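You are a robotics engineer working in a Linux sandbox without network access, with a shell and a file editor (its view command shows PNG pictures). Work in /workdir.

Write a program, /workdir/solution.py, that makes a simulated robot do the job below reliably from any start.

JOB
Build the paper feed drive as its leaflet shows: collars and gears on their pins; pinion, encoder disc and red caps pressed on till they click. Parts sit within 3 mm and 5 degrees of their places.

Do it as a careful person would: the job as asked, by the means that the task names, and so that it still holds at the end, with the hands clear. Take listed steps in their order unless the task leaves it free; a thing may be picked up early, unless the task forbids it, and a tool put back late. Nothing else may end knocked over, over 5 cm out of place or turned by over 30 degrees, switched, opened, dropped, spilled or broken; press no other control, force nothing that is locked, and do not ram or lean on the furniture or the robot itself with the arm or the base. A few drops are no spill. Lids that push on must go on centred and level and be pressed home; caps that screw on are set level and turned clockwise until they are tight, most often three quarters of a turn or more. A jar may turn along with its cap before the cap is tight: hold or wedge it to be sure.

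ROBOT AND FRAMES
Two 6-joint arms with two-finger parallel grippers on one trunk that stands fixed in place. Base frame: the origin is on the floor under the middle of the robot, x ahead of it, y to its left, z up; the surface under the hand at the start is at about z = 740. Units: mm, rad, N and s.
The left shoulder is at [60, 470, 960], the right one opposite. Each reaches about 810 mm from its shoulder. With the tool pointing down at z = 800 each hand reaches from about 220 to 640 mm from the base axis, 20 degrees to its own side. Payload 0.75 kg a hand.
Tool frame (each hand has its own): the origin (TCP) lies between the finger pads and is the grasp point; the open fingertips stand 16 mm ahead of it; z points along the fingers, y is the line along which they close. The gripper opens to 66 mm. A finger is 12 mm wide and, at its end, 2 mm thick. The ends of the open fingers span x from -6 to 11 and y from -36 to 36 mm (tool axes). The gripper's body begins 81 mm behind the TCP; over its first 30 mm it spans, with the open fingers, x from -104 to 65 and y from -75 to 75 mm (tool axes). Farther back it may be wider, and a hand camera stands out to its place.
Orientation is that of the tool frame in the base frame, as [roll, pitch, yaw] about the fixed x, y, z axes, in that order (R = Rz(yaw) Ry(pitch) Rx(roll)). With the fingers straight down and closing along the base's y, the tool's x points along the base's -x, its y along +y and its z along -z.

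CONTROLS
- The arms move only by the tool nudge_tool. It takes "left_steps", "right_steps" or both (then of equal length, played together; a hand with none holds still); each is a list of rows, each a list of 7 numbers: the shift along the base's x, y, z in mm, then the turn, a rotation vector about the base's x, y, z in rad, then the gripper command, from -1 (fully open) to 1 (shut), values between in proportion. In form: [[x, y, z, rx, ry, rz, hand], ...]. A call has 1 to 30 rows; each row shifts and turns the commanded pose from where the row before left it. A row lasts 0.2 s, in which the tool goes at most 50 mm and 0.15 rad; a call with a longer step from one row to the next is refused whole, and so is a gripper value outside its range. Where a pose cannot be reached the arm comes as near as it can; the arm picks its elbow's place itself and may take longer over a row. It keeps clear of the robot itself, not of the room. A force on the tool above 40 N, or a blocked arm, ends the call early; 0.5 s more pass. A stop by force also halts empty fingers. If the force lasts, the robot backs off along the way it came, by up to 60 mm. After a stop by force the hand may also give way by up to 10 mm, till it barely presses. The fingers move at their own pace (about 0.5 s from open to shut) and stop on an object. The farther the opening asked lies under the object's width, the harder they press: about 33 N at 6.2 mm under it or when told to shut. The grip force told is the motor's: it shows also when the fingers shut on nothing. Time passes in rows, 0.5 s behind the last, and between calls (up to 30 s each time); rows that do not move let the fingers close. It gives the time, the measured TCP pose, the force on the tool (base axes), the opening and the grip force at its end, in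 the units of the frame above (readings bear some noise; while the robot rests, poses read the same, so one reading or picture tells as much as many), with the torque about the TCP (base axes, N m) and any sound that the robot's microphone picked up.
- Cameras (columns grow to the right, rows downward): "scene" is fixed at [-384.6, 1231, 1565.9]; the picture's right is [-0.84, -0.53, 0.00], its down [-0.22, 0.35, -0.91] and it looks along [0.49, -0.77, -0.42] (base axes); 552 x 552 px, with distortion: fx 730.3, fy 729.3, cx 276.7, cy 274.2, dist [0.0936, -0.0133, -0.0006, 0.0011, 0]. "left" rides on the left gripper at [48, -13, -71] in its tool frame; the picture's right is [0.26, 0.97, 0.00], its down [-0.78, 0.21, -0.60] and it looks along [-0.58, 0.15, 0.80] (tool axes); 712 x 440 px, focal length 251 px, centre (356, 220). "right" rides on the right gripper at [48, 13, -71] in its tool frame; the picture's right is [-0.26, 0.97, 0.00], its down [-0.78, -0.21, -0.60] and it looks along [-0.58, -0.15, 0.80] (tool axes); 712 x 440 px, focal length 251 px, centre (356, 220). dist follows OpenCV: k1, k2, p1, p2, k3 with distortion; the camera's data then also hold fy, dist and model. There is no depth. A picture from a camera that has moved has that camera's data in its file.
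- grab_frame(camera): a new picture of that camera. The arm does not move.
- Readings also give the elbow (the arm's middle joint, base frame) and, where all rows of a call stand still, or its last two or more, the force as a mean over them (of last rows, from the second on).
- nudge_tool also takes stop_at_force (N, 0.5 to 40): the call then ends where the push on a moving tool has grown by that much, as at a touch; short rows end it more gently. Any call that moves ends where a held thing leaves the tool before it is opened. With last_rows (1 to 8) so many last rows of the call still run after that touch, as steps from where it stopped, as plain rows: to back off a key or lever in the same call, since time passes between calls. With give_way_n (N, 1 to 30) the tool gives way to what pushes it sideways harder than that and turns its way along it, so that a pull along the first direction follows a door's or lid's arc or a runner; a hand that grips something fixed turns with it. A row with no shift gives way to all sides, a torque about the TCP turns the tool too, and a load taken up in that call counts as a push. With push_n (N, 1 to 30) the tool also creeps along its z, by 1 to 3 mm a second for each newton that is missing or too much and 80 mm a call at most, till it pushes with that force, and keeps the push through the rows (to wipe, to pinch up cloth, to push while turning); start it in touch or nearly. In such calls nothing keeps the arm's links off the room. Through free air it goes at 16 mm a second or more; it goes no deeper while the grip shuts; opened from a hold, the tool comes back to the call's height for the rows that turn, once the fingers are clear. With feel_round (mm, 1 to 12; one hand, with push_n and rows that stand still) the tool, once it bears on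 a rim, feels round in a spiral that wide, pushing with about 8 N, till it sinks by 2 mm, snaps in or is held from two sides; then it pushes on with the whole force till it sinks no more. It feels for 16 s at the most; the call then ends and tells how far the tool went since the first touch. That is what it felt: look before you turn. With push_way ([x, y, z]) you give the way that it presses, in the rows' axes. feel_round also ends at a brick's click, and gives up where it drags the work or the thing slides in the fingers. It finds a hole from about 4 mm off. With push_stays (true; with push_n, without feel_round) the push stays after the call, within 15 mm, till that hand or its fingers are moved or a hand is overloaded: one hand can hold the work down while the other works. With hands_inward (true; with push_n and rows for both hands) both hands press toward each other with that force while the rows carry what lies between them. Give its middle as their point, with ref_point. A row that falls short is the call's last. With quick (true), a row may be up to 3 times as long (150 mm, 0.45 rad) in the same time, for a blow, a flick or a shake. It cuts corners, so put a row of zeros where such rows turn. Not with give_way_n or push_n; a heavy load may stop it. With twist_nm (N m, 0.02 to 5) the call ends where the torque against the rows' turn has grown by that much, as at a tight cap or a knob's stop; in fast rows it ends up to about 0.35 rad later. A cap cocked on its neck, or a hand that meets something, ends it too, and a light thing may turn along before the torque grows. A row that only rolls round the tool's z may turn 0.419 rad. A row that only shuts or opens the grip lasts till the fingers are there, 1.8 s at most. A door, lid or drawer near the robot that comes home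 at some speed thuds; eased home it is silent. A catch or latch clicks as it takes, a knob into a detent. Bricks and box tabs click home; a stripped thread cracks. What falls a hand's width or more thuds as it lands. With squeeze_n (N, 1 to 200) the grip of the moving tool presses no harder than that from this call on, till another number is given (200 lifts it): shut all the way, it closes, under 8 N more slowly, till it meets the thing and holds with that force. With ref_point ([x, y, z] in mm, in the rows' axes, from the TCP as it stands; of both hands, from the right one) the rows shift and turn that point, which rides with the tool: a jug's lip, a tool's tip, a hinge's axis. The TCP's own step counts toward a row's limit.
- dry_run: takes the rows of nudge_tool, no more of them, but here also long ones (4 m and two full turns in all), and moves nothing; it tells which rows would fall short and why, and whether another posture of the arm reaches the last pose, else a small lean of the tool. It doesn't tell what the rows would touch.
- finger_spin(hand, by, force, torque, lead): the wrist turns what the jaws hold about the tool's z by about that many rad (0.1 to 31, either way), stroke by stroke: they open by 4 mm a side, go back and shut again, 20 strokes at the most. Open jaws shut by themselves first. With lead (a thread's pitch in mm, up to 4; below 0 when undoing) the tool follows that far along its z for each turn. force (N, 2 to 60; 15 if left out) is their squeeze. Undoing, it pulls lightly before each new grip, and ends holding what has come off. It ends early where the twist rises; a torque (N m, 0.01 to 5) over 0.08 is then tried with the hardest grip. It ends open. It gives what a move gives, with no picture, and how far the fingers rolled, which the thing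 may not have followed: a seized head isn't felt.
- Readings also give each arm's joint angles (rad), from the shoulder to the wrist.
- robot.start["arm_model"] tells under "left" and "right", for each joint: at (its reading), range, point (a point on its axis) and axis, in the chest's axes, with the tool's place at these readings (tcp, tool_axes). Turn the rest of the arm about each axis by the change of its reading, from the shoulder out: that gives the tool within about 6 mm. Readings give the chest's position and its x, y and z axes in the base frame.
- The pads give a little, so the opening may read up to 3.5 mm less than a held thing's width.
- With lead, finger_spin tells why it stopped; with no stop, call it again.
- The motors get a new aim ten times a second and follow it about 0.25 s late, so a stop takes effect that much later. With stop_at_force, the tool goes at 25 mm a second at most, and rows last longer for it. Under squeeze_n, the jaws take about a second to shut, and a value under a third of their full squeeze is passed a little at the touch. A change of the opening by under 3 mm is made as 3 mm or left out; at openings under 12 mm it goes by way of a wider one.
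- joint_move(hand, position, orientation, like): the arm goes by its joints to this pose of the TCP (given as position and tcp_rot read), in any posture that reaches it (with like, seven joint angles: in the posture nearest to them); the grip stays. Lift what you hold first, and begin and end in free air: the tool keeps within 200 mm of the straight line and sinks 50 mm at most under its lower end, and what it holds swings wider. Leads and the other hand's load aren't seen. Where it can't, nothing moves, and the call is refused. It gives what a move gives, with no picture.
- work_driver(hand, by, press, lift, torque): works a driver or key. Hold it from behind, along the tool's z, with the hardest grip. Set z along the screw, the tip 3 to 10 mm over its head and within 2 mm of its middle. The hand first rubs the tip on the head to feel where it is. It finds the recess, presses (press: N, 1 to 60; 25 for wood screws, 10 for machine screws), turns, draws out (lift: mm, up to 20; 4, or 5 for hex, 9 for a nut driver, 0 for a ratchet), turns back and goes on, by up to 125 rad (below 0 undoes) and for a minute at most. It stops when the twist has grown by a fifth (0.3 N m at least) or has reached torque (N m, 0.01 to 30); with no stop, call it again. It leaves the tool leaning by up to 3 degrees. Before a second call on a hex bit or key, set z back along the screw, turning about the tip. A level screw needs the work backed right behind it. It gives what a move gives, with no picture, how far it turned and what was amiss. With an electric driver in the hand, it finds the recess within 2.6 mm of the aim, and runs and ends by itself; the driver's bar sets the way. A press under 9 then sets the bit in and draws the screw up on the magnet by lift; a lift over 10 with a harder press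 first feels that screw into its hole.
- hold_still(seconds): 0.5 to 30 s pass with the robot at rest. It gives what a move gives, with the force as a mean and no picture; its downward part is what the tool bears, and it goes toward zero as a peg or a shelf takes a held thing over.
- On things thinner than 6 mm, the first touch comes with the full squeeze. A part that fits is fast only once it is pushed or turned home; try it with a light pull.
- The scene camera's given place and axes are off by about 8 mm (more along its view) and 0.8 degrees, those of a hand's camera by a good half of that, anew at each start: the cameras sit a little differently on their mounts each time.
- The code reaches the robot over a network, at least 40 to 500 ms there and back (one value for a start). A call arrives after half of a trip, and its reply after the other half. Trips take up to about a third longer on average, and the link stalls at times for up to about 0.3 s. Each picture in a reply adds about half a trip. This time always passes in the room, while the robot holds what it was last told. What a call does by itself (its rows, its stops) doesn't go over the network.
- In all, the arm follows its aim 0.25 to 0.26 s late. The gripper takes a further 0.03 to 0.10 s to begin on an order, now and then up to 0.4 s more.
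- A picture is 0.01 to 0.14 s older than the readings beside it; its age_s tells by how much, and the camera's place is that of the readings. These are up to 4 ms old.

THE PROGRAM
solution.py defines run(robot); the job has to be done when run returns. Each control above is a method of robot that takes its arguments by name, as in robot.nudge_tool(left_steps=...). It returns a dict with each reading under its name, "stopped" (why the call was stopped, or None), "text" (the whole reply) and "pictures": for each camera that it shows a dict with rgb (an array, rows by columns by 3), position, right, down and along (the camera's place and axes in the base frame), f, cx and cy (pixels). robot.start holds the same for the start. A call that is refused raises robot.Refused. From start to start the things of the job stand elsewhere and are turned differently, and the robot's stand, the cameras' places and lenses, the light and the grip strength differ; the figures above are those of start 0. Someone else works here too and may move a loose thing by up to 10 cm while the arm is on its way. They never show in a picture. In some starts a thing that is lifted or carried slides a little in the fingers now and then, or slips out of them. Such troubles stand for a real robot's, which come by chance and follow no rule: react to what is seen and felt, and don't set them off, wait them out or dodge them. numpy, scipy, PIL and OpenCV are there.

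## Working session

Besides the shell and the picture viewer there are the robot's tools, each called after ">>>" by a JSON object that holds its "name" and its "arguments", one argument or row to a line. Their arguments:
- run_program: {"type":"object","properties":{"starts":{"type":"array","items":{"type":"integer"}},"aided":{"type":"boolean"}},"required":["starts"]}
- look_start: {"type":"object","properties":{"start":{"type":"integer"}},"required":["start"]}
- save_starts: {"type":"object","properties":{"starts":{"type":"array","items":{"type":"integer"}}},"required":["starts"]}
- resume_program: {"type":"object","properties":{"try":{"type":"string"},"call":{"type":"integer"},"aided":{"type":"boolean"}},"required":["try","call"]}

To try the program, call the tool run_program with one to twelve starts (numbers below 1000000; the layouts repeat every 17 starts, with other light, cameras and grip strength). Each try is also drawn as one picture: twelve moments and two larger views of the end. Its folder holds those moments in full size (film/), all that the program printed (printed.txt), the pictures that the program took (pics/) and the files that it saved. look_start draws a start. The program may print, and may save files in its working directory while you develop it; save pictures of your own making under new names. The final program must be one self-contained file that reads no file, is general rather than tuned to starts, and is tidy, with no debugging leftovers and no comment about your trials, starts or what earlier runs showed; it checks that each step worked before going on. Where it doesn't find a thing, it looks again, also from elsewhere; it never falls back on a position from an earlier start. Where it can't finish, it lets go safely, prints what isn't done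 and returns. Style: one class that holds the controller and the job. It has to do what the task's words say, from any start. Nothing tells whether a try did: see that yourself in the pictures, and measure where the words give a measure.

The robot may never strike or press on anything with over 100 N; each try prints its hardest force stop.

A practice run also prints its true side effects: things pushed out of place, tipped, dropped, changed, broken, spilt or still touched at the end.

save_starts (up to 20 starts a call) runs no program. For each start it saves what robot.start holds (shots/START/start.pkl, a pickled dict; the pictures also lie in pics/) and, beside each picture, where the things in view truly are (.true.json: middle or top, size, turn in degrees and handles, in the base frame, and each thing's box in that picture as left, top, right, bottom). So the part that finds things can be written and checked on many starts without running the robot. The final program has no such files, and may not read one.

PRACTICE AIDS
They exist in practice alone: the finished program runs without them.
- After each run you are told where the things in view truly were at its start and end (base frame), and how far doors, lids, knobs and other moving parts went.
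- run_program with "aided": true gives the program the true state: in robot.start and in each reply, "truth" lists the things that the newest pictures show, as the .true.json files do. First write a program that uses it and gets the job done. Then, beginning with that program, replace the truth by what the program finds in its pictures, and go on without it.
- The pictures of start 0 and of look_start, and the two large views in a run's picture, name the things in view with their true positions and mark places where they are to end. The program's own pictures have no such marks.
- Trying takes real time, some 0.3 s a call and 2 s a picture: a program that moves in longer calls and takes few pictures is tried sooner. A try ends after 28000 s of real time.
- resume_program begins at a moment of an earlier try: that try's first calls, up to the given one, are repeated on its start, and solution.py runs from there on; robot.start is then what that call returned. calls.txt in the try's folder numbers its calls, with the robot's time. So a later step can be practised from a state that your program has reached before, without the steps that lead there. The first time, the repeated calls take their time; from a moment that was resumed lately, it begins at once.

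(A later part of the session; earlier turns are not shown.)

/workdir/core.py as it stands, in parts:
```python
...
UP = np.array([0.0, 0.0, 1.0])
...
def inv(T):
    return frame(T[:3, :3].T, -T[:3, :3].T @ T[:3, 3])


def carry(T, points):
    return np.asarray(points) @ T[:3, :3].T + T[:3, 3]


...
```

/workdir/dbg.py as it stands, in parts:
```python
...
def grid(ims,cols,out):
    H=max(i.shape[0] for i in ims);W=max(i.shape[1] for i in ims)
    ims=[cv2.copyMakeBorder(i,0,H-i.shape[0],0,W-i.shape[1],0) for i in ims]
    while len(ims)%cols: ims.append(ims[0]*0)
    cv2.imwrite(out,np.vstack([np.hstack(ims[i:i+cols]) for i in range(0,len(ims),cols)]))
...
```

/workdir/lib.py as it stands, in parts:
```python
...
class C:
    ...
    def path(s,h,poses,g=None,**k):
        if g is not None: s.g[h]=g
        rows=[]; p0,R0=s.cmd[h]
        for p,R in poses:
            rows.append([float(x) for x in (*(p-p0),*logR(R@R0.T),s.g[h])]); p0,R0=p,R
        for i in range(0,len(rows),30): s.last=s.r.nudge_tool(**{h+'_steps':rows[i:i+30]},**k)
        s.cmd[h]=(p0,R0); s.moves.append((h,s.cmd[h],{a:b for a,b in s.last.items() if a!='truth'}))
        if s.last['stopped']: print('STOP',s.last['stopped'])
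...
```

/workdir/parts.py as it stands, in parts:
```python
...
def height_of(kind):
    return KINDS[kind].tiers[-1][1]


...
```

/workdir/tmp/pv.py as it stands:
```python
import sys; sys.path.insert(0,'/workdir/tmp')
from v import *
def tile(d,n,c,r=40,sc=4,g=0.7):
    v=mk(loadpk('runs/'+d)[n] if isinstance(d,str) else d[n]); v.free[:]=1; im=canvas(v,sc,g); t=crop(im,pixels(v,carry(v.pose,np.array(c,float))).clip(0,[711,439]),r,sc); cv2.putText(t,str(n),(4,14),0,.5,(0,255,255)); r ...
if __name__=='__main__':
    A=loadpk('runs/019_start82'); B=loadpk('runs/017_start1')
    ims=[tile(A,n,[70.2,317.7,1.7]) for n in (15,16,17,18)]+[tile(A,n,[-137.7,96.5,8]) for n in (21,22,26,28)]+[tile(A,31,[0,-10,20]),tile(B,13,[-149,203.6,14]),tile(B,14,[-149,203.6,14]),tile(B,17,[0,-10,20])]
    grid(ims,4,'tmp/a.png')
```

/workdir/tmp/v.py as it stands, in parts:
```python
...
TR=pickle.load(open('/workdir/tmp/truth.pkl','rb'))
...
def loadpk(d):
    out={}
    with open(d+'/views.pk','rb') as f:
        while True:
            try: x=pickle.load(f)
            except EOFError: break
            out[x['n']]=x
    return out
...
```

>>> {"name": "run_program", "arguments": {
  "starts": [100,101,102,103,104,105,106,107],
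  "aided": true
}}

```text
start 100: the program ran to its end; ended at 846 s after 457 calls; force stops 0; side effects: none; picture: runs/023_start100/film.png
truly, at the start (base frame, mm): white gear middle [442.0, -147.0, 755.0], turned 171.0 degrees; black gear middle [313.0, -223.0, 755.0], turned 76.0 degrees; short collar middle [384.0, 253.0, 750.0], turned 157.0 degrees; cream gear middle [450.0, 210.0, 755.0], turned -90.0 degrees; tall collar middle [348.0, 318.0, 755.0], turned 136.0 degrees; orange gear middle [377.0, -245.0, 755.0], turned -90.0 degrees; grey gear middle [462.0, 285.0, 755.0], turned -90.0 degrees; short collar middle [278.0, 84.0, 750.0], turned 114.0 degrees; green gear middle [471.0, -261.0, 755.0], turned -81.0 degrees; tall collar middle [338.0, 28.0, 755.0], turned 95.0 degrees; motor pinion middle [285.0, 115.0, 755.0], turned 5.0 degrees; encoder disc middle [294.0, 276.0, 753.0], turned 60.0 degrees; retaining cap middle [417.0, 305.0, 752.0], turned 79.0 degrees; retaining cap middle [353.0, 187.0, 752.0], turned 38.0 degrees; retaining cap middle [297.0, -61.0, 752.0], turned -47.0 degrees; retaining cap middle [277.0, -4.0, 752.0], turned -51.0 degrees
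truly, at the end (base frame, mm): white gear middle [412.0, 48.0, 765.0], turned -159.0 degrees; black gear middle [430.0, 79.0, 774.0], turned 177.0 degrees; cream gear middle [417.0, 115.0, 783.0], turned -109.0 degrees; tall collar middle [415.0, -62.0, 765.0], turned 24.0 degrees; orange gear middle [413.0, -3.0, 765.0], turned -50.0 degrees; grey gear middle [427.0, -28.0, 774.0], turned -142.0 degrees; green gear middle [415.0, -62.0, 783.0], turned -45.0 degrees; tall collar middle [417.0, 115.0, 765.0], turned 34.0 degrees; motor pinion middle [424.0, 21.0, 765.0], turned 147.0 degrees; encoder disc middle [424.0, 21.0, 781.0], turned -56.0 degrees; retaining cap middle [413.0, -3.0, 781.0], turned 20.0 degrees; retaining cap middle [411.0, 48.0, 781.0], turned -39.0 degrees; retaining cap middle [430.0, 80.0, 790.0], turned 29.0 degrees; retaining cap middle [417.0, 115.0, 799.0], turned -145.0 degrees; retaining cap middle [427.0, -28.0, 790.0], turned -174.0 degrees; retaining cap middle [415.0, -62.0, 799.0], turned 91.0 degrees
END 845.7 18

start 101: the program ran to its end; ended at 714 s after 424 calls; force stops 0; side effects: none; picture: runs/023_start101/film.png
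truly, at the start (base frame, mm): white gear middle [463.0, -149.0, 755.0], turned 98.0 degrees; black gear middle [305.0, -158.0, 755.0], turned -115.0 degrees; short collar middle [353.0, 382.0, 750.0], turned 24.0 degrees; cream gear middle [450.0, 310.0, 755.0], turned -90.0 degrees; tall collar middle [361.0, 442.0, 749.0], turned -71.0 degrees; orange gear middle [308.0, -39.0, 755.0], turned -66.0 degrees; grey gear middle [446.0, 403.0, 755.0], turned 17.0 degrees; short collar middle [280.0, 252.0, 750.0], turned 156.0 degrees; green gear middle [397.0, -92.0, 755.0], turned -7.0 degrees; tall collar middle [283.0, 394.0, 755.0], turned -38.0 degrees; motor pinion middle [277.0, 162.0, 755.0], turned -133.0 degrees; encoder disc middle [327.0, 284.0, 753.0], turned 114.0 degrees; retaining cap middle [270.0, 310.0, 752.0], turned -171.0 degrees; retaining cap middle [288.0, 56.0, 752.0], turned 75.0 degrees; retaining cap middle [269.0, 204.0, 752.0], turned -131.0 degrees; retaining cap middle [314.0, -91.0, 752.0], turned -50.0 degrees
truly, at the end (base frame, mm): white gear middle [412.0, 148.0, 765.0], turned 142.0 degrees; black gear middle [430.0, 180.0, 774.0], turned -55.0 degrees; cream gear middle [417.0, 214.0, 783.0], turned -111.0 degrees; tall collar middle [417.0, 215.0, 765.0], turned -159.0 degrees; orange gear middle [413.0, 96.0, 765.0], turned -34.0 degrees; grey gear middle [428.0, 72.0, 774.0], turned -50.0 degrees; green gear middle [415.0, 38.0, 783.0], turned 9.0 degrees; tall collar middle [415.0, 37.0, 765.0], turned -143.0 degrees; encoder disc middle [424.0, 120.0, 781.0], turned 44.0 degrees; retaining cap middle [415.0, 38.0, 799.0], turned -29.0 degrees; retaining cap middle [427.0, 72.0, 790.0], turned -16.0 degrees; retaining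 cap middle [417.0, 215.0, 799.0], turned 57.0 degrees; retaining cap middle [412.0, 148.0, 781.0], turned -8.0 degrees; retaining cap middle [413.0, 97.0, 781.0], turned 168.0 degrees; retaining cap middle [430.0, 180.0, 790.0], turned 76.0 degrees; printer plug middle [600.0, -453.0, 778.0], turned -90.0 degrees
END 713.6 18

start 102: the program ran to its end; ended at 1096 s after 618 calls; force stops 1, the hardest at 40 N; side effects: none; picture: runs/023_start102/film.png
truly, at the start (base frame, mm): white gear middle [391.0, -246.0, 755.0], turned 90.0 degrees; black gear middle [466.0, -196.0, 755.0], turned 8.0 degrees; short collar middle [476.0, 147.0, 750.0], turned 32.0 degrees; cream gear middle [550.0, 160.0, 755.0], turned -90.0 degrees; tall collar middle [565.0, 290.0, 749.0], turned -122.0 degrees; orange gear middle [401.0, -157.0, 755.0], turned -95.0 degrees; grey gear middle [562.0, 235.0, 755.0], turned -90.0 degrees; short collar middle [407.0, 251.0, 750.0], turned -25.0 degrees; green gear middle [534.0, -292.0, 755.0], turned -18.0 degrees; tall collar middle [441.0, 178.0, 755.0], turned -19.0 degrees; motor pinion middle [511.0, 240.0, 755.0], turned 9.0 degrees; encoder disc middle [432.0, 100.0, 753.0], turned -83.0 degrees; retaining cap middle [542.0, -221.0, 752.0], turned 164.0 degrees; retaining cap middle [423.0, 216.0, 752.0], turned -16.0 degrees; retaining cap middle [467.0, 227.0, 752.0], turned -155.0 degrees; retaining cap middle [406.0, 164.0, 752.0], turned 38.0 degrees
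truly, at the end (base frame, mm): white gear middle [511.0, -2.0, 765.0], turned 128.0 degrees; black gear middle [530.0, 29.0, 774.0], turned 47.0 degrees; cream gear middle [517.0, 65.0, 783.0], turned -99.0 degrees; tall collar middle [517.0, 64.0, 765.0], turned 133.0 degrees; orange gear middle [514.0, -54.0, 765.0], turned -74.0 degrees; grey gear middle [528.0, -79.0, 774.0], turned -152.0 degrees; green gear middle [516.0, -113.0, 783.0], turned 15.0 degrees; tall collar middle [516.0, -113.0, 765.0], turned -67.0 degrees; motor pinion middle [525.0, -30.0, 765.0], turned -70.0 degrees; encoder disc middle [593.0, -50.0, 757.0], turned -91.0 degrees; retaining cap middle [515.0, -113.0, 799.0], turned -168.0 degrees; retaining cap middle [517.0, 64.0, 799.0], turned -55.0 degrees; retaining cap middle [512.0, -2.0, 781.0], turned 156.0 degrees; retaining cap middle [530.0, 29.0, 790.0], turned 10.0 degrees; retaining cap middle [528.0, -79.0, 790.0], turned 139.0 degrees; retaining cap middle [514.0, -54.0, 781.0], turned 176.0 degrees
t=767 the encoder disc is no longer where it was
t=780 the encoder disc is no longer where it was
t=796 the encoder disc is no longer where it was
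t=812 the encoder disc is no longer where it was
t=826 the encoder disc is no longer where it was
t=876 the encoder disc does not sit on its pin
t=932 no way was found to take the encoder disc to its pin
t=982 no way was found to take the encoder disc to its pin
t=1040 no way was found to take the encoder disc to its pin
t=1091 no way was found to take the encoder disc to its pin
t=1096 not done: the encoder disc on the motor pin
END 1096.2 17

start 103: the program ran to its end; ended at 866 s after 481 calls; force stops 0; side effects: none; picture: runs/023_start103/film.png
truly, at the start (base frame, mm): white gear middle [413.0, -242.0, 755.0], turned -151.0 degrees; black gear middle [537.0, -146.0, 755.0], turned -157.0 degrees; short collar middle [424.0, 289.0, 750.0], turned 28.0 degrees; cream gear middle [550.0, 210.0, 755.0], turned -90.0 degrees; tall collar middle [376.0, 57.0, 755.0], turned 80.0 degrees; orange gear middle [428.0, -177.0, 755.0], turned -91.0 degrees; grey gear middle [562.0, 285.0, 755.0], turned -90.0 degrees; short collar middle [392.0, 96.0, 750.0], turned 151.0 degrees; green gear middle [569.0, -245.0, 755.0], turned -59.0 degrees; tall collar middle [434.0, 345.0, 749.0], turned 168.0 degrees; motor pinion middle [376.0, 232.0, 755.0], turned -118.0 degrees; encoder disc middle [378.0, 294.0, 753.0], turned -128.0 degrees; retaining cap middle [439.0, 123.0, 752.0], turned -113.0 degrees; retaining cap middle [382.0, -121.0, 752.0], turned -170.0 degrees; retaining cap middle [421.0, 234.0, 752.0], turned 38.0 degrees; retaining cap middle [387.0, -10.0, 752.0], turned -73.0 degrees
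truly, at the end (base frame, mm): white gear middle [511.0, 48.0, 765.0], turned -118.0 degrees; black gear middle [530.0, 80.0, 774.0], turned -112.0 degrees; cream gear middle [517.0, 115.0, 783.0], turned -107.0 degrees; tall collar middle [515.0, -62.0, 765.0], turned 70.0 degrees; orange gear middle [513.0, -3.0, 765.0], turned -68.0 degrees; grey gear middle [527.0, -28.0, 774.0], turned -139.0 degrees; green gear middle [515.0, -62.0, 783.0], turned -33.0 degrees; encoder disc middle [524.0, 21.0, 781.0], turned -179.0 degrees; retaining cap middle [527.0, -28.0, 790.0], turned -136.0 degrees; retaining cap middle [515.0, -62.0, 799.0], turned -167.0 degrees; retaining cap middle [517.0, 115.0, 799.0], turned 13.0 degrees; retaining cap middle [513.0, -3.0, 781.0], turned -67.0 degrees; retaining cap middle [511.0, 48.0, 781.0], turned -132.0 degrees; retaining cap middle [530.0, 80.0, 790.0], turned 91.0 degrees; waste ink beaker middle [670.0, -415.0, 778.0], turned -90.0 degrees; printer plug middle [700.0, -553.0, 778.0], turned -90.0 degrees
END 865.8 18

start 104: the program ran to its end; ended at 924 s after 503 calls; force stops 0; side effects: none; picture: runs/023_start104/film.png
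truly, at the start (base frame, mm): white gear middle [555.0, -173.0, 755.0], turned -167.0 degrees; black gear middle [461.0, -186.0, 755.0], turned 49.0 degrees; short collar middle [493.0, 86.0, 750.0], turned -31.0 degrees; cream gear middle [591.0, 209.0, 755.0], turned 134.0 degrees; tall collar middle [492.0, 231.0, 755.0], turned 52.0 degrees; orange gear middle [468.0, -265.0, 755.0], turned 66.0 degrees; grey gear middle [542.0, 291.0, 755.0], turned 127.0 degrees; short collar middle [454.0, 49.0, 750.0], turned -63.0 degrees; green gear middle [607.0, -238.0, 755.0], turned -90.0 degrees; tall collar middle [438.0, 140.0, 755.0], turned 85.0 degrees; motor pinion middle [420.0, 14.0, 755.0], turned -164.0 degrees; encoder disc middle [430.0, 254.0, 753.0], turned 141.0 degrees; retaining cap middle [430.0, -28.0, 752.0], turned 22.0 degrees; retaining cap middle [497.0, 135.0, 752.0], turned -113.0 degrees; retaining cap middle [423.0, 98.0, 752.0], turned 154.0 degrees; retaining cap middle [487.0, 41.0, 752.0], turned 81.0 degrees
truly, at the end (base frame, mm): white gear middle [561.0, 48.0, 765.0], turned -124.0 degrees; black gear middle [580.0, 80.0, 774.0], turned 111.0 degrees; cream gear middle [567.0, 115.0, 783.0], turned 125.0 degrees; tall collar middle [565.0, -62.0, 765.0], turned 7.0 degrees; orange gear middle [563.0, -3.0, 765.0], turned 108.0 degrees; grey gear middle [577.0, -28.0, 774.0], turned 73.0 degrees; green gear middle [565.0, -62.0, 783.0], turned -73.0 degrees; tall collar middle [566.0, 115.0, 765.0], turned 63.0 degrees; encoder disc middle [574.0, 21.0, 781.0], turned 89.0 degrees; retaining cap middle [561.0, 48.0, 781.0], turned 25.0 degrees; retaining cap middle [577.0, -28.0, 790.0], turned -145.0 degrees; retaining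 cap middle [567.0, 115.0, 799.0], turned 139.0 degrees; retaining cap middle [563.0, -3.0, 781.0], turned 51.0 degrees; retaining cap middle [565.0, -62.0, 799.0], turned 53.0 degrees; retaining cap middle [580.0, 80.0, 790.0], turned -47.0 degrees; waste ink beaker middle [720.0, -415.0, 778.0], turned -90.0 degrees
END 923.5 18

start 105: the program ran to its end; ended at 1087 s after 594 calls; force stops 0; side effects: none; picture: runs/023_start105/film.png
truly, at the start (base frame, mm): white gear middle [607.0, -105.0, 755.0], turned -90.0 degrees; black gear middle [520.0, -110.0, 755.0], turned -90.0 degrees; short collar middle [504.0, 361.0, 750.0], turned 16.0 degrees; cream gear middle [600.0, 260.0, 755.0], turned -90.0 degrees; tall collar middle [440.0, 315.0, 755.0], turned -161.0 degrees; orange gear middle [435.0, -123.0, 755.0], turned 33.0 degrees; grey gear middle [467.0, 241.0, 755.0], turned 79.0 degrees; short collar middle [499.0, 295.0, 750.0], turned 44.0 degrees; green gear middle [591.0, -185.0, 755.0], turned -63.0 degrees; tall collar middle [428.0, 357.0, 755.0], turned 12.0 degrees; motor pinion middle [641.0, 322.0, 755.0], turned 9.0 degrees; encoder disc middle [435.0, 130.0, 753.0], turned 3.0 degrees; retaining cap middle [530.0, 312.0, 752.0], turned 65.0 degrees; retaining cap middle [421.0, 279.0, 752.0], turned -179.0 degrees; retaining cap middle [429.0, 44.0, 752.0], turned 41.0 degrees; retaining cap middle [478.0, -227.0, 752.0], turned -156.0 degrees
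truly, at the end (base frame, mm): white gear middle [561.0, 97.0, 765.0], turned -63.0 degrees; black gear middle [580.0, 129.0, 774.0], turned -57.0 degrees; cream gear middle [567.0, 165.0, 783.0], turned -100.0 degrees; tall collar middle [565.0, -13.0, 765.0], turned 148.0 degrees; orange gear middle [563.0, 46.0, 765.0], turned 73.0 degrees; grey gear middle [577.0, 21.0, 774.0], turned 41.0 degrees; green gear middle [565.0, -13.0, 783.0], turned -50.0 degrees; tall collar middle [567.0, 164.0, 765.0], turned -24.0 degrees; encoder disc middle [574.0, 70.0, 781.0], turned -24.0 degrees; retaining cap middle [561.0, 98.0, 781.0], turned 21.0 degrees; retaining cap middle [580.0, 129.0, 790.0], turned 160.0 degrees; retaining cap middle [563.0, 46.0, 781.0], turned 47.0 degrees; retaining cap middle [565.0, -13.0, 799.0], turned -78.0 degrees; retaining cap middle [567.0, 164.0, 799.0], turned 66.0 degrees; retaining cap middle [577.0, 21.0, 790.0], turned -16.0 degrees; waste ink beaker middle [720.0, -365.0, 778.0], turned -90.0 degrees
t=436 no way was found to take the tall collar to its pin
t=903 the retaining cap is no longer where it was
END 1087.3 18

start 106: the program ran to its end; ended at 1565 s after 757 calls; force stops 3, the hardest at 40 N; side effects: none; picture: runs/023_start106/film.png
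truly, at the start (base frame, mm): white gear middle [481.0, -139.0, 755.0], turned -176.0 degrees; black gear middle [520.0, -210.0, 755.0], turned -90.0 degrees; short collar middle [506.0, 196.0, 750.0], turned 33.0 degrees; cream gear middle [600.0, 160.0, 755.0], turned -90.0 degrees; tall collar middle [551.0, 250.0, 755.0], turned 180.0 degrees; orange gear middle [515.0, -284.0, 755.0], turned 64.0 degrees; grey gear middle [601.0, 249.0, 755.0], turned 178.0 degrees; short collar middle [426.0, 66.0, 750.0], turned 73.0 degrees; green gear middle [607.0, -288.0, 755.0], turned -90.0 degrees; tall collar middle [581.0, 209.0, 755.0], turned 174.0 degrees; motor pinion middle [469.0, 41.0, 755.0], turned 93.0 degrees; encoder disc middle [460.0, 107.0, 753.0], turned 170.0 degrees; retaining cap middle [543.0, 190.0, 752.0], turned -98.0 degrees; retaining cap middle [421.0, -209.0, 752.0], turned -171.0 degrees; retaining cap middle [445.0, 236.0, 752.0], turned -171.0 degrees; retaining cap middle [444.0, -54.0, 752.0], turned 88.0 degrees
truly, at the end (base frame, mm): white gear middle [562.0, -2.0, 765.0], turned -148.0 degrees; black gear middle [579.0, 29.0, 774.0], turned -43.0 degrees; cream gear middle [567.0, 64.0, 783.0], turned -103.0 degrees; tall collar middle [567.0, 64.0, 765.0], turned 159.0 degrees; orange gear middle [563.0, -54.0, 765.0], turned 96.0 degrees; grey gear middle [578.0, -78.0, 774.0], turned -160.0 degrees; green gear middle [565.0, -113.0, 783.0], turned -73.0 degrees; tall collar middle [565.0, -113.0, 765.0], turned 139.0 degrees; motor pinion middle [575.0, -30.0, 765.0], turned 138.0 degrees; encoder disc middle [617.0, -54.0, 765.0], turned -2.0 degrees; retaining cap middle [580.0, 29.0, 790.0], turned -128.0 degrees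; retaining cap middle [565.0, -113.0, 799.0], turned -138.0 degrees; retaining cap middle [567.0, 64.0, 799.0], turned 155.0 degrees; retaining cap middle [563.0, -54.0, 781.0], turned 93.0 degrees; retaining cap middle [562.0, -3.0, 781.0], turned -83.0 degrees; retaining cap middle [578.0, -79.0, 790.0], turned -20.0 degrees
t=987 the encoder disc does not sit on its pin
t=1049 no way was found to take the encoder disc to its pin
t=1113 no way was found to take the encoder disc to its pin
t=1176 no way was found to take the encoder disc to its pin
t=1239 no way was found to take the encoder disc to its pin
t=1304 no way was found to take the encoder disc to its pin
t=1366 no way was found to take the encoder disc to its pin
t=1430 no way was found to take the encoder disc to its pin
t=1495 no way was found to take the encoder disc to its pin
t=1559 no way was found to take the encoder disc to its pin
t=1565 not done: the encoder disc on the motor pin
END 1564.7 17

start 107: the program ran to its end; ended at 96 s after 40 calls; force stops 0; side effects: gt pinion is still touched; picture: runs/023_start107/film.png
truly, at the start (base frame, mm): white gear middle [489.0, -219.0, 755.0], turned 125.0 degrees; black gear middle [420.0, -210.0, 755.0], turned -90.0 degrees; short collar middle [501.0, 294.0, 744.0], turned 14.0 degrees; cream gear middle [500.0, 160.0, 755.0], turned -90.0 degrees; tall collar middle [460.0, 228.0, 755.0], turned -102.0 degrees; orange gear middle [475.0, -289.0, 755.0], turned 50.0 degrees; grey gear middle [512.0, 235.0, 755.0], turned -90.0 degrees; short collar middle [329.0, 187.0, 750.0], turned 118.0 degrees; green gear middle [339.0, -259.0, 755.0], turned 86.0 degrees; tall collar middle [324.0, -35.0, 755.0], turned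 -1.0 degrees; motor pinion middle [377.0, 258.0, 755.0], turned 35.0 degrees; encoder disc middle [361.0, 117.0, 753.0], turned -113.0 degrees; retaining cap middle [439.0, 287.0, 746.0], turned -25.0 degrees; retaining cap middle [328.0, 51.0, 752.0], turned 86.0 degrees; retaining cap middle [346.0, 220.0, 752.0], turned -121.0 degrees; retaining cap middle [382.0, 185.0, 752.0], turned -29.0 degrees
truly, at the end (base frame, mm): white gear middle [489.0, -219.0, 755.0], turned 125.0 degrees; black gear middle [420.0, -210.0, 755.0], turned -90.0 degrees; short collar middle [501.0, 294.0, 744.0], turned 14.0 degrees; cream gear middle [500.0, 160.0, 755.0], turned -90.0 degrees; tall collar middle [460.0, 228.0, 755.0], turned -102.0 degrees; orange gear middle [475.0, -289.0, 755.0], turned 50.0 degrees; grey gear middle [512.0, 235.0, 755.0], turned -90.0 degrees; short collar middle [329.0, 187.0, 750.0], turned 118.0 degrees; green gear middle [339.0, -259.0, 755.0], turned 86.0 degrees; motor pinion middle [476.0, -32.0, 828.0], turned -55.0 degrees; encoder disc middle [361.0, 117.0, 753.0], turned -113.0 degrees; retaining cap middle [439.0, 287.0, 746.0], turned -25.0 degrees; retaining cap middle [328.0, 51.0, 752.0], turned 86.0 degrees; retaining cap middle [346.0, 220.0, 752.0], turned -121.0 degrees; retaining cap middle [382.0, 185.0, 752.0], turned -29.0 degrees; retaining cap middle [384.0, -147.0, 752.0], turned 102.0 degrees
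t=91 the motor pinion has shifted too far in the fingers
CRASH 'NoneType' object is not subscriptable
END 95.6 0
```

```bash
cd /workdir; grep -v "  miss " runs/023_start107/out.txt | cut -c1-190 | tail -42
```

```text
   look#7 r 314 0.69 [0.66 0.44 1.19] [ 0.07 -0.13 -0.03]
   look#8 l 559 0.83 [ 4.28 -3.32 -5.24] [-0.52  0.94  0.44]
   look#8 l 559 0.83 [-0.02 -0.01 -0.03] [-0.01  0.01 -0.01]
   look#9 l 560 0.83 [ 0.03 -0.08  0.09] [-0.03 -0.02 -0.  ]
    new short collar [ 25.5  313.31  -1.51] up False 0.91 0.83
    new retaining cap [-93.02 204.98   6.  ] up True 0.99 0.84
    new retaining cap [-128.91  240.11    5.99] up True 0.93 0.77
    new grey gear [ 36.49 254.08   9.  ] up True 0.86 0.57
   look#10 l 328 0.85 [0.6  0.07 2.67] [-0.25 -0.52 -0.04]
    new tall collar [-14.77 248.67   8.98] up True 0.92 0.71
   look#11 l 140 0.73 [ 0.28 -0.16  0.33] [-0.08 -0.08  0.11]
    new retaining cap [-38.21 306.77  -0.01] up True 0.9 0.78
    new motor pinion [-99.   277.9    8.99] up True 0.93 0.72
   look#12 l 103 0.76 [ 0.14 -0.43 -0.17] [ 0.   -0.   -0.08]
    new short collar [ 25.4  313.37  -1.51] up True 0.99 0.68
PLAN t=67 motor pinion [  0.07 -10.05   9.7 ] left 0.48 [-99.   277.9    8.99] lean 0.47 [ 0.85  0.47  2.12 -0.86  0.62 -1.08] None 0.0 
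   look#13 l 121 0.69 [ 0.77  1.26 -0.88] [ 0.34 -0.27 -0.08]
   look#14 l 50 0.69 [ 0.15  0.23 -0.28] [ 0.04 -0.04  0.02]
      moved [0.35 0.05 0.01] F [ 0.   1.4 -2. ] load 
   look#15 l 25 0.58 [-0.03  0.07 -0.02] [0.   0.   0.03]
    held 14.1 0.87 [-0.16 -0.41  0.  ] [-0.01 -0.  ]  free 0.91 [-0.15 -0.59 -1.21] [-0.26  0.26] at [ 2.14  0.07 12.81]
  thread motor
   look#16 l 251 0.8 [-0.33 -1.58  2.1 ] [-0.43 -0.09 -0.14]
    SLID 14.1 0.73 [0.19 0.09 0.03] [-0.  0.]  free 0.84 [-1.22  0.26  1.43] [ 0.06 10.26] at [ 1.1  -0.19 10.6 ]
TROUBLE the motor pinion has shifted too far in the fingers
      moved [ 0.23  0.61 -0.93] F [-5.3  6.4 -2.7] load [-0.55 -8.44 63.26]
Traceback (most recent call last):
  File "solution.py", line 1539, in run
    try: s.build()
         ~~~~~~~^^
  File "solution.py", line 1448, in build
    self.recover(self.busy)
    ~~~~~~~~~~~~^^^^^^^^^^^
  File "solution.py", line 1415, in recover
    choices.append((cost + np.linalg.norm(spot) / 600 + 0.5 * abs(pitch), spot, heading_of(pose), pitch))
                                                                                ~~~~~~~~~~^^^^^^
  File "solution.py", line 736, in heading_of
    return np.arctan2(tool[0, 1], -tool[1, 1])
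                      ~~~~^^^^^^
TypeError: 'NoneType' object is not subscriptable

END 95.6 0
```

```bash
cd /workdir && for s in 102 106; do echo == $s; n=$(grep -n "PLAN.*encoder" runs/023_start$s/out.txt | head -1 | cut -d: -f1); tail -n +$n runs/023_start$s/out.txt | grep -v "  miss " | cut -c1-170 | head -$((s==102?85:60)); done
```

```text
== 102
PLAN t=763 encoder disc [  0.07 -10.05  27.7 ] left 0.29 [-93.29 120.44   7.01] lean 0.47 [ 0.94  0.69  1.66 -0.69  0.57 -1.71] None 0.0 
   look#114 l 254 0.47 [ 0.66  0.11 -0.2 ] [ 0.16 -0.1  -0.15]
TROUBLE the encoder disc is no longer where it was
      moved [-0.62  0.37 -0.86] F [ 0.9 -1.5 -2.4] load 
ADVANCE call 447
   look#115 l 86 0.68 [-0.44 -0.16  0.2 ] [-0.07  0.09 -0.01]
    new encoder disc [-93.03 119.97   7.  ] up False 0.68 0.45
   look#116 l 48 0.77 [-0.15  0.    0.  ] [-0.    0.03  0.03]
    new encoder disc [-92.24 120.21   7.02] up True 0.73 0.5
PLAN t=776 encoder disc [  0.07 -10.05  27.7 ] left 0.29 [-92.24 120.21   7.02] lean 0.47 [ 0.93  0.69  1.65 -0.68  0.57 -1.71] None 0.0 
   look#117 l 289 0.44 [ 0.14 -0.04  0.21] [ 0.02 -0.03 -0.04]
TROUBLE the encoder disc is no longer where it was
      moved [-0.34  0.67 -0.63] F [ 3.4 -3.8 -1.5] load 
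ADVANCE call 455
   look#118 l 54 0.7 [-0.42  0.13 -0.16] [0.03 0.1  0.07]
    new encoder disc [-91.38 119.92   7.02] up False 0.7 0.41
   look#119 l 56 0.79 [ 0.17 -0.    0.64] [-0.05 -0.02  0.08]
    new encoder disc [-91.7  120.56   7.01] up False 0.68 0.54
   look#120 l 606 0.58 [ 0.6  -0.57 -0.01] [-0.12 -0.29 -0.09]
    new encoder disc [-92.3  121.08   7.02] up True 0.72 0.53
PLAN t=792 encoder disc [  0.07 -10.05  27.7 ] left 0.28 [-92.3  121.08   7.02] lean 0.47 [ 0.93  0.69  1.66 -0.68  0.57 -1.71] None 0.0 
   look#121 l 252 0.49 [ 0.08  0.27 -0.73] [ 0.21 -0.01 -0.14]
TROUBLE the encoder disc is no longer where it was
      moved [ 0.29 -0.22 -0.08] F [ 1.  -2.4 -2.3] load 
ADVANCE call 465
   look#122 l 391 0.52 [-0.2   0.46  0.37] [-0.14  0.05 -0.01]
    new encoder disc [-93.1  120.59   7.01] up False 0.67 0.46
   look#123 l 49 0.74 [-0.57  0.01 -0.07] [0.02 0.09 0.07]
    new encoder disc [-91.88 120.28   7.02] up False 0.68 0.49
   look#124 l 606 0.6 [ 0.36 -0.47  0.1 ] [-0.15 -0.21 -0.02]
    new encoder disc [-92.26 121.13   7.02] up True 0.73 0.53
PLAN t=809 encoder disc [  0.07 -10.05  27.7 ] left 0.29 [-92.26 121.13   7.02] lean 0.47 [ 0.93  0.69  1.65 -0.68  0.57 -1.72] None 0.0 
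   look#125 l 267 0.41 [ 0.07  0.27 -0.44] [ 0.14 -0.02 -0.07]
TROUBLE the encoder disc is no longer where it was
      moved [-0.37  0.81 -0.74] F [ 2.3 -3.1 -1.2] load 
ADVANCE call 475
   look#126 l 116 0.65 [-0.81  0.27 -0.01] [-0.04  0.14  0.08]
    new encoder disc [-92.71 120.48   7.01] up False 0.69 0.45
   look#127 l 49 0.75 [-0.15  0.   -0.03] [0.   0.03 0.03]
    new encoder disc [-92.27 120.52   7.02] up True 0.73 0.49
PLAN t=822 encoder disc [  0.07 -10.05  27.7 ] left 0.29 [-92.27 120.52   7.02] lean 0.47 [ 0.93  0.7   1.65 -0.68  0.57 -1.72] None 0.0 
   look#128 l 288 0.41 [0.43 0.03 0.55] [ 0.05 -0.06 -0.01]
TROUBLE the encoder disc is no longer where it was
      moved [-0.2  -0.09  0.04] F [ 1.3 -2.  -1.6] load 
ADVANCE call 483
   look#129 l 46 0.74 [-0.15  0.04 -0.01] [0.01 0.04 0.08]
    new encoder disc [-92.55 119.66   7.01] up False 0.69 0.47
   look#130 l 48 0.77 [-0.06  0.01 -0.01] [0.   0.01 0.02]
    new encoder disc [-91.89 120.65   7.02] up True 0.73 0.54
PLAN t=836 encoder disc [  0.07 -10.05  27.7 ] left 0.29 [-91.89 120.65   7.02] lean 0.47 [ 0.93  0.7   1.65 -0.68  0.56 -1.72] None 0.0 
   look#131 l 302 0.48 [0.27 0.15 0.18] [ 0.14 -0.04 -0.05]
   look#132 l 103 0.4 [-0.    0.09 -0.  ] [ 0.08 -0.01 -0.05]
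      moved [-0.17  0.18  0.93] F [-1.4  2.6 -2.2] load 
   look#133 l 35 0.25 [0. 0. 0.] [0. 0. 0.]
    SLID 12.9 0.5 [-0.02  0.65  0.06] [-0. -0.]  free 0.69 [-0.45  0.75  2.21] [ 0.25 -0.51] at [ 3.34 -0.36 11.86]
  thread motor
   look#134 l 444 0.58 [ 0.16 -1.25 -0.54] [-0.56  0.26  0.27]
    SLID 12.8 0.38 [-0.2   0.02  0.03] [-0.06 -0.08]  free 0.49 [-0.23 -0.1  -0.56] [ 0.02 -1.84] at [ 3.   -0.26 12.32]
      moved [ 0.38 -0.83  4.09] F [-11.2  14.    0.5] load [ -0.03 -10.34  35.84]
      pushed 2.5 [-0.77  0.27 -4.69] F [ 1.6 -2.2  3.1] 12.8 load [-0.69 -9.78 33.01] False
      moved [ 0.11 -0.7   1.89] F [ 13.  -14.9   3.3] load [  0.22 -10.77  29.61]
  threaded [ 0.86  1.1   0.71 -0.14  0.87 -2.82]
      pushed 7 [-0.56 -0.03  1.7 ] F [ 15.2 -17.5  10. ] 12.8 load [ -0.5  -10.16  29.42] False
      pushed 12 [-0.57 -0.02  1.7 ] F [ 10.7 -11.6  14.1] 12.8 load [ -0.52 -10.1   29.41] False
      pushed 16 [-0.8  -0.    1.71] F [-4.1  5.2 16.9] 12.8 load [-0.76 -9.99 29.38] False
   | EVENT ['stopped in row 4 (left hand): the force on the tool passed its limit at 40 N (the readings are from after the stop); the commanded pose is now the measured o
      pushed 19 [-0.87 -0.    2.  ] F [-6.6  6.   0.5] 12.8 load [ -0.76 -10.01  29.7 ] False
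      moved [ 3.09 -4.86 12.64] F [ 16.6 -18.3  -2.9] load 
      BIGMISS l 9 [ -5.29   3.27 -16.12] [21.28 19.7  -1.57]
   look#135 l 974 0.55 [-0.19  0.51  0.29] [ 0.09  0.09 -0.18]
   look#136 l 903 0.46 [ 0.31 -0.49  0.38] [ 0.13 -0.16 -0.14]
    SEATED encoder disc None False
TROUBLE the encoder disc does not sit on its pin
ADVANCE call 513
   look#137 l 1094 0.57 [ 0.22  0.25 -0.54] [ 0.    0.01 -0.07]
   look#138 l 620 0.63 [0.09 0.13 0.34] [ 0.03 -0.06 -0.05]
   look#139 l 611 0.59 [-0.43  0.4   0.13] [-0.02  0.05 -0.05]
   look#140 r 956 0.7 [ 0.35 -0.04  0.5 ] [ 0.07  0.   -0.07]
   look#141 l 949 0.6 [ 0.7  -0.4  -0.35] [ 0.01 -0.1  -0.12]
   look#142 l 555 0.58 [-0.66 -0.13  0.05] [ 0.04  0.08 -0.03]
   look#143 l 488 0.6 [-0.72  1.17  0.79] [-0.09  0.02  0.14]
   look#144 r 210 0.75 [ 0.04 -0.37  0.13] [-0.13 -0.    0.09]
   look#145 r 639 0.67 [-0.11 -0.05  0.27] [-0.04 -0.02  0.14]
   look#146 l 497 0.61 [ 0.04  0.45 -0.11] [ 0.09  0.02 -0.01]
   look#147 l 581 0.54 [ 0.26 -0.09  0.5 ] [ 0.01 -0.12 -0.03]
== 106
PLAN t=901 encoder disc [  0.07 -10.05  27.7 ] left 1.09 [-115.37  127.63    7.01] lean 0.63 [ 0.89  0.72  1.66 -0.92  0.58 -1.49] None 0.0 
   look#112 l 547 0.59 [-0.23  0.67  0.04] [ 0.11  0.   -0.05]
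   look#113 l 215 0.65 [-0.02  0.19 -0.26] [ 0.06  0.03 -0.03]
      moved [0.63 0.26 0.94] F [ 2.7 -3.7 -2.1] load 
   look#114 l 108 0.54 [-0.12  0.18 -0.13] [ 0.03  0.02 -0.03]
    held 12.9 0.78 [ 0.12 -0.01  0.08] [-0.  0.]  free 0.79 [0.02 0.09 0.84] [-0.13  0.57] at [ 2.22 -0.02 13.67]
  thread motor
   look#115 l 457 0.6 [ 0.55 -1.35  0.56] [-0.06 -0.15 -0.  ]
    held 12.9 0.52 [-0.02 -0.07  0.01] [-0.01  0.01]  free 0.58 [ 0.01 -0.21 -0.47] [-0.17  0.15] at [ 2.21  0.05 13.65]
      moved [ 1.13 -0.9   4.94] F [-16.1  13.3   0.9] load [  0.7  -10.38  36.67]
      moved [-0.11 -0.81 -1.66] F [ 0.6 -0.1 -2.1] load [ -0.62 -10.33  42.06]
   look#116 l 473 0.61 [ 0.28 -0.04 -0.46] [-0.04  0.1   0.14]
    held 12.9 0.53 [ 0.   -0.01  0.01] [-0.01  0.01]  free 0.55 [ 0.01 -0.05 -0.06] [-0.07  0.13] at [ 2.21  0.07 13.64]
      moved [ 0.77 -0.75  3.19] F [ 2.3 -1.4 -0.7] load [-0.01 -9.86 34.92]
      pushed 2.5 [-0.59 -0.11 -3.99] F [-8.9  6.8  2.8] 12.9 load [ -0.49 -10.15  33.72] False
   | EVENT ['stopped in row 3 (left hand): the force on the tool passed its limit at 40 N (the readings are from after the stop); the commanded pose is now the measured o
      moved [ 0.34  0.13 -4.01] F [-18.3  15.3   2.7] load [-0.48 -9.08 39.75]
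   look#117 l 489 0.59 [ 0.13 -0.42 -0.12] [-0.04  0.01  0.1 ]
    SLID 12.9 0.43 [ 0.21 -0.34  0.03] [-0.04 -0.05]  free 0.56 [ 0.04 -0.08  0.25] [-0.02 -2.93] at [ 2.56  0.15 13.59]
      BIGMISS l 4 [ -6.02   5.3  -18.86] [23.14 30.57  0.3 ]
      BIGMISS l 4 [0.53 0.4  7.48] [ 2.87 -1.92 -1.98]
      moved [-0.9  -0.64  0.49] F [-5.5  5.3 -0.6] load [-0.84 -9.5  32.17]
      moved [ 0.19 -0.11  1.78] F [ 12.3 -10.9   1.3] load [  0.21 -10.15  29.45]
  threaded [0.72 1.14 0.68 0.16 0.7  2.95]
      pushed 7 [-0.51  0.21  1.76] F [ 13.8 -13.2   9.8] 12.6 load [-0.47 -9.78 29.42] False
      pushed 12 [-0.83  0.59  1.74] F [ 3.5 -4.6 11.3] 12.6 load [-0.8  -9.4  29.39] False
   | EVENT ['stopped in row 4 (left hand): the force on the tool passed its limit at 40 N (the readings are from after the stop); the commanded pose is now the measured o
      pushed 16 [-1.18  1.38  2.04] F [-14.5  12.4   0.2] 12.6 load [-1.09 -8.69 29.76] False
      moved [ 4.12 -2.39  7.59] F [ 24.5 -21.3  -4.2] load 
      BIGMISS l 11 [ -3.88   2.53 -15.07] [15.18 22.54  3.24]
   look#118 l 873 0.59 [-0.55 -0.33 -0.48] [ 0.15  0.08 -0.13]
   look#119 l 1032 0.57 [0.05 0.49 1.03] [ 0.04 -0.13 -0.16]
    SEATED encoder disc None False
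TROUBLE the encoder disc does not sit on its pin
ADVANCE call 510
   look#120 l 933 0.65 [-0.36 -0.56 -0.6 ] [-0.01  0.18  0.18]
   look#121 l 383 0.66 [-0.39  0.21 -0.42] [ 0.14  0.03 -0.08]
   look#122 l 347 0.66 [-0.29  0.16 -0.13] [ 0.03  0.03 -0.03]
   look#123 r 786 0.61 [ 1.02 -1.13 -0.19] [-0.08  0.02 -0.22]
   look#124 l 919 0.61 [0.61 0.22 1.08] [-0.08 -0.09 -0.02]
   look#125 l 500 0.61 [ 0.04 -0.14 -1.57] [ 0.08 -0.03  0.03]
   look#126 l 438 0.6 [-0.99  0.75  0.6 ] [-0.01  0.06  0.08]
   look#127 r 119 0.76 [0.92 0.07 1.  ] [-0.   -0.2   0.07]
   look#128 r 456 0.65 [-1.23 -1.   -0.98] [ 0.03  0.22 -0.24]
   look#129 l 168 0.75 [0.59 0.44 0.64] [-0.04 -0.1   0.08]
   look#130 l 437 0.59 [-0.13  0.1  -0.24] [-0.    0.07  0.08]
TROUBLE no way was found to take the encoder disc to its pin
ADVANCE call 537
   look#131 l 922 0.61 [ 0.32 -0.33 -0.44] [-0.01  0.02 -0.09]
   look#132 l 210 0.62 [ 0.29  0.28 -0.37] [ 0.05 -0.01  0.08]
   look#133 l 222 0.66 [-0.33  0.08 -0.1 ] [ 0.02  0.02 -0.13]
   look#134 r 209 0.52 [0.87 0.83 0.69] [-0.13 -0.25  0.42]
   look#135 l 593 0.58 [0.54 0.18 1.45] [-0.03 -0.08  0.08]
   look#136 r 545 0.67 [-1.51 -1.08  0.2 ] [-0.16  0.11 -0.36]
   look#137 r 94 0.71 [0.95 0.53 1.08] [ 0.12 -0.26  0.14]
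   look#138 r 65 0.82 [-0.12 -0.4   0.68] [ 0.03 -0.01 -0.21]
   look#139 r 102 0.56 [-0.33 -0.2  -1.  ] [-0.14  0.16  0.03]
   look#140 l 82 0.73 [0.79 0.64 1.03] [ 0.09 -0.2  -0.02]
   look#141 l 86 0.7 [-0.39  0.83 -0.44] [ 0.22  0.06 -0.03]
TROUBLE no way was found to take the encoder disc to its pin
```

```bash
cd /workdir && cat > tmp/slid.py <<'E'
import sys; sys.path.insert(0,'/workdir/tmp')
from pv import *
np.set_printoptions(precision=1,suppress=True)
for d in sorted(glob.glob('runs/'+sys.argv[1]+'*')):
    A=loadpk(d); st=int(d.split('start')[1]); o=TR[st%17][0]; out=[]
    for n,x in A.items():
        if not x['load'] or not x['truth']: continue
        k,P=x['load']; T=inv(x['pose'])@inv(x['mount'])@P; m=carry(T,UP*height_of(k)/2)
        c=[(np.linalg.norm(np.array(t['centre'])-np.r_[o[:2],746]-m),t) for t in x['truth'] if t['name']==k]
        if not c: continue
        e,t=min(c,key=lambda a:a[0])
        if e>30: continue
        tilt=np.degrees(np.arccos(T[2,2])); err=np.array(t['centre'])-np.r_[o[:2],746]-m
        if abs(tilt-t['tilt'])>3 or e>2.6: out.append(f"   #{n} {k} believed tilt {tilt:.0f} true {t['tilt']} err {err}")
    print(d,sum(1 for x in A.values() if x['load'])); print('\n'.join(out))
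E
python3 tmp/slid.py 023; grep -c SLID runs/023*/out.txt
cat > tmp/c1.py <<'E'
import sys; sys.path.insert(0,'/workdir/tmp')
from pv import *
A=loadpk('runs/023_start102'); B=loadpk('runs/023_start106'); C=loadpk('runs/023_start107')
ims=[tile(A,n,[-93,120,4],r=60,sc=2) for n in (114,116,120,131,132,133)]+[tile(A,134,[0,-10,52],r=60,sc=2)]+[tile(A,n,[68,-30,8],r=40,sc=3) for n in (135,136,137)]+[tile(B,n,[-115,127.6,4],r=60,sc=2) for n in (112,114)]+[tile(B,n,[42,-34,17],r=40,sc=3) for n in (119,120)]+[tile(C,16,[0,-10,60],r=60,sc=2)]
grid(ims,5,'tmp/a.png')
print([t for t in A[137]['truth'] if 'enc' in t['name']],[t for t in B[120]['truth'] if 'enc' in t['name']])
E
python3 tmp/c1.py
```

```text
runs/023_start100 23

runs/023_start101 21
   #104 retaining cap believed tilt 0 true 4 err [-1.  -0.5 -3.4]
runs/023_start102 24
   #62 grey gear believed tilt 0 true 1 err [0.  0.2 2.7]
   #73 green gear believed tilt 0 true 7 err [ 1.8  0.5 -1.7]
   #74 green gear believed tilt 0 true 6 err [ 1.1  0.1 -2.1]
   #75 green gear believed tilt 0 true 6 err [ 1.   0.1 -1.8]
   #112 retaining cap believed tilt 0 true 2 err [-0.6  0.6  3. ]
runs/023_start103 23
   #60 grey gear believed tilt 1 true 1 err [-0.4  1.1  3.1]
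   #100 retaining cap believed tilt 0 true 1 err [-0.6  1.7  3.4]
runs/023_start104 26
   #86 retaining cap believed tilt 0 true 2 err [-0.2  0.7  2.6]
   #91 retaining cap believed tilt 0 true 4 err [-0.2  1.3  0.9]
   #101 retaining cap believed tilt 0 true 4 err [-1.   0.4  2.4]
   #117 encoder disc believed tilt 0 true 5 err [0.2 0.2 0.5]
runs/023_start105 24
   #129 retaining cap believed tilt 1 true 4 err [-0.2 -1.1 -0. ]
   #134 retaining cap believed tilt 0 true 4 err [-0.   0.8  1.3]
   #146 retaining cap believed tilt 0 true 2 err [-0.3  0.8 -3.3]
   #147 retaining cap believed tilt 0 true 1 err [-1.2  0.4 -3.1]
runs/023_start106 24
   #85 retaining cap believed tilt 0 true 4 err [-0.7 -0.5 -1.2]
   #95 retaining cap believed tilt 0 true 5 err [-0.5 -0.1  1.1]
   #105 retaining cap believed tilt 0 true 4 err [-1.  -1.3  2.6]
   #117 encoder disc believed tilt 0 true 4 err [-0.5 -0.7  0.3]
runs/023_start107 1

runs/023_start100/out.txt:8
runs/023_start101/out.txt:9
runs/023_start102/out.txt:9
runs/023_start103/out.txt:10
runs/023_start104/out.txt:11
runs/023_start105/out.txt:14
runs/023_start106/out.txt:10
runs/023_start107/out.txt:1
[{'name': 'encoder disc', 'centre': [593.0, -50.0, 757.0], 'size': [32.0, 30.0, 14.0], 'yaw': -91.0, 'tilt': 16, 'foot_top_z': [745.0, 769.0]}] [{'name': 'encoder disc', 'centre': [617.0, -54.0, 765.0], 'size': [32.0, 30.0, 14.0], 'yaw': -2.0, 'tilt': 127, 'foot_top_z': [748.0, 783.0]}]
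```

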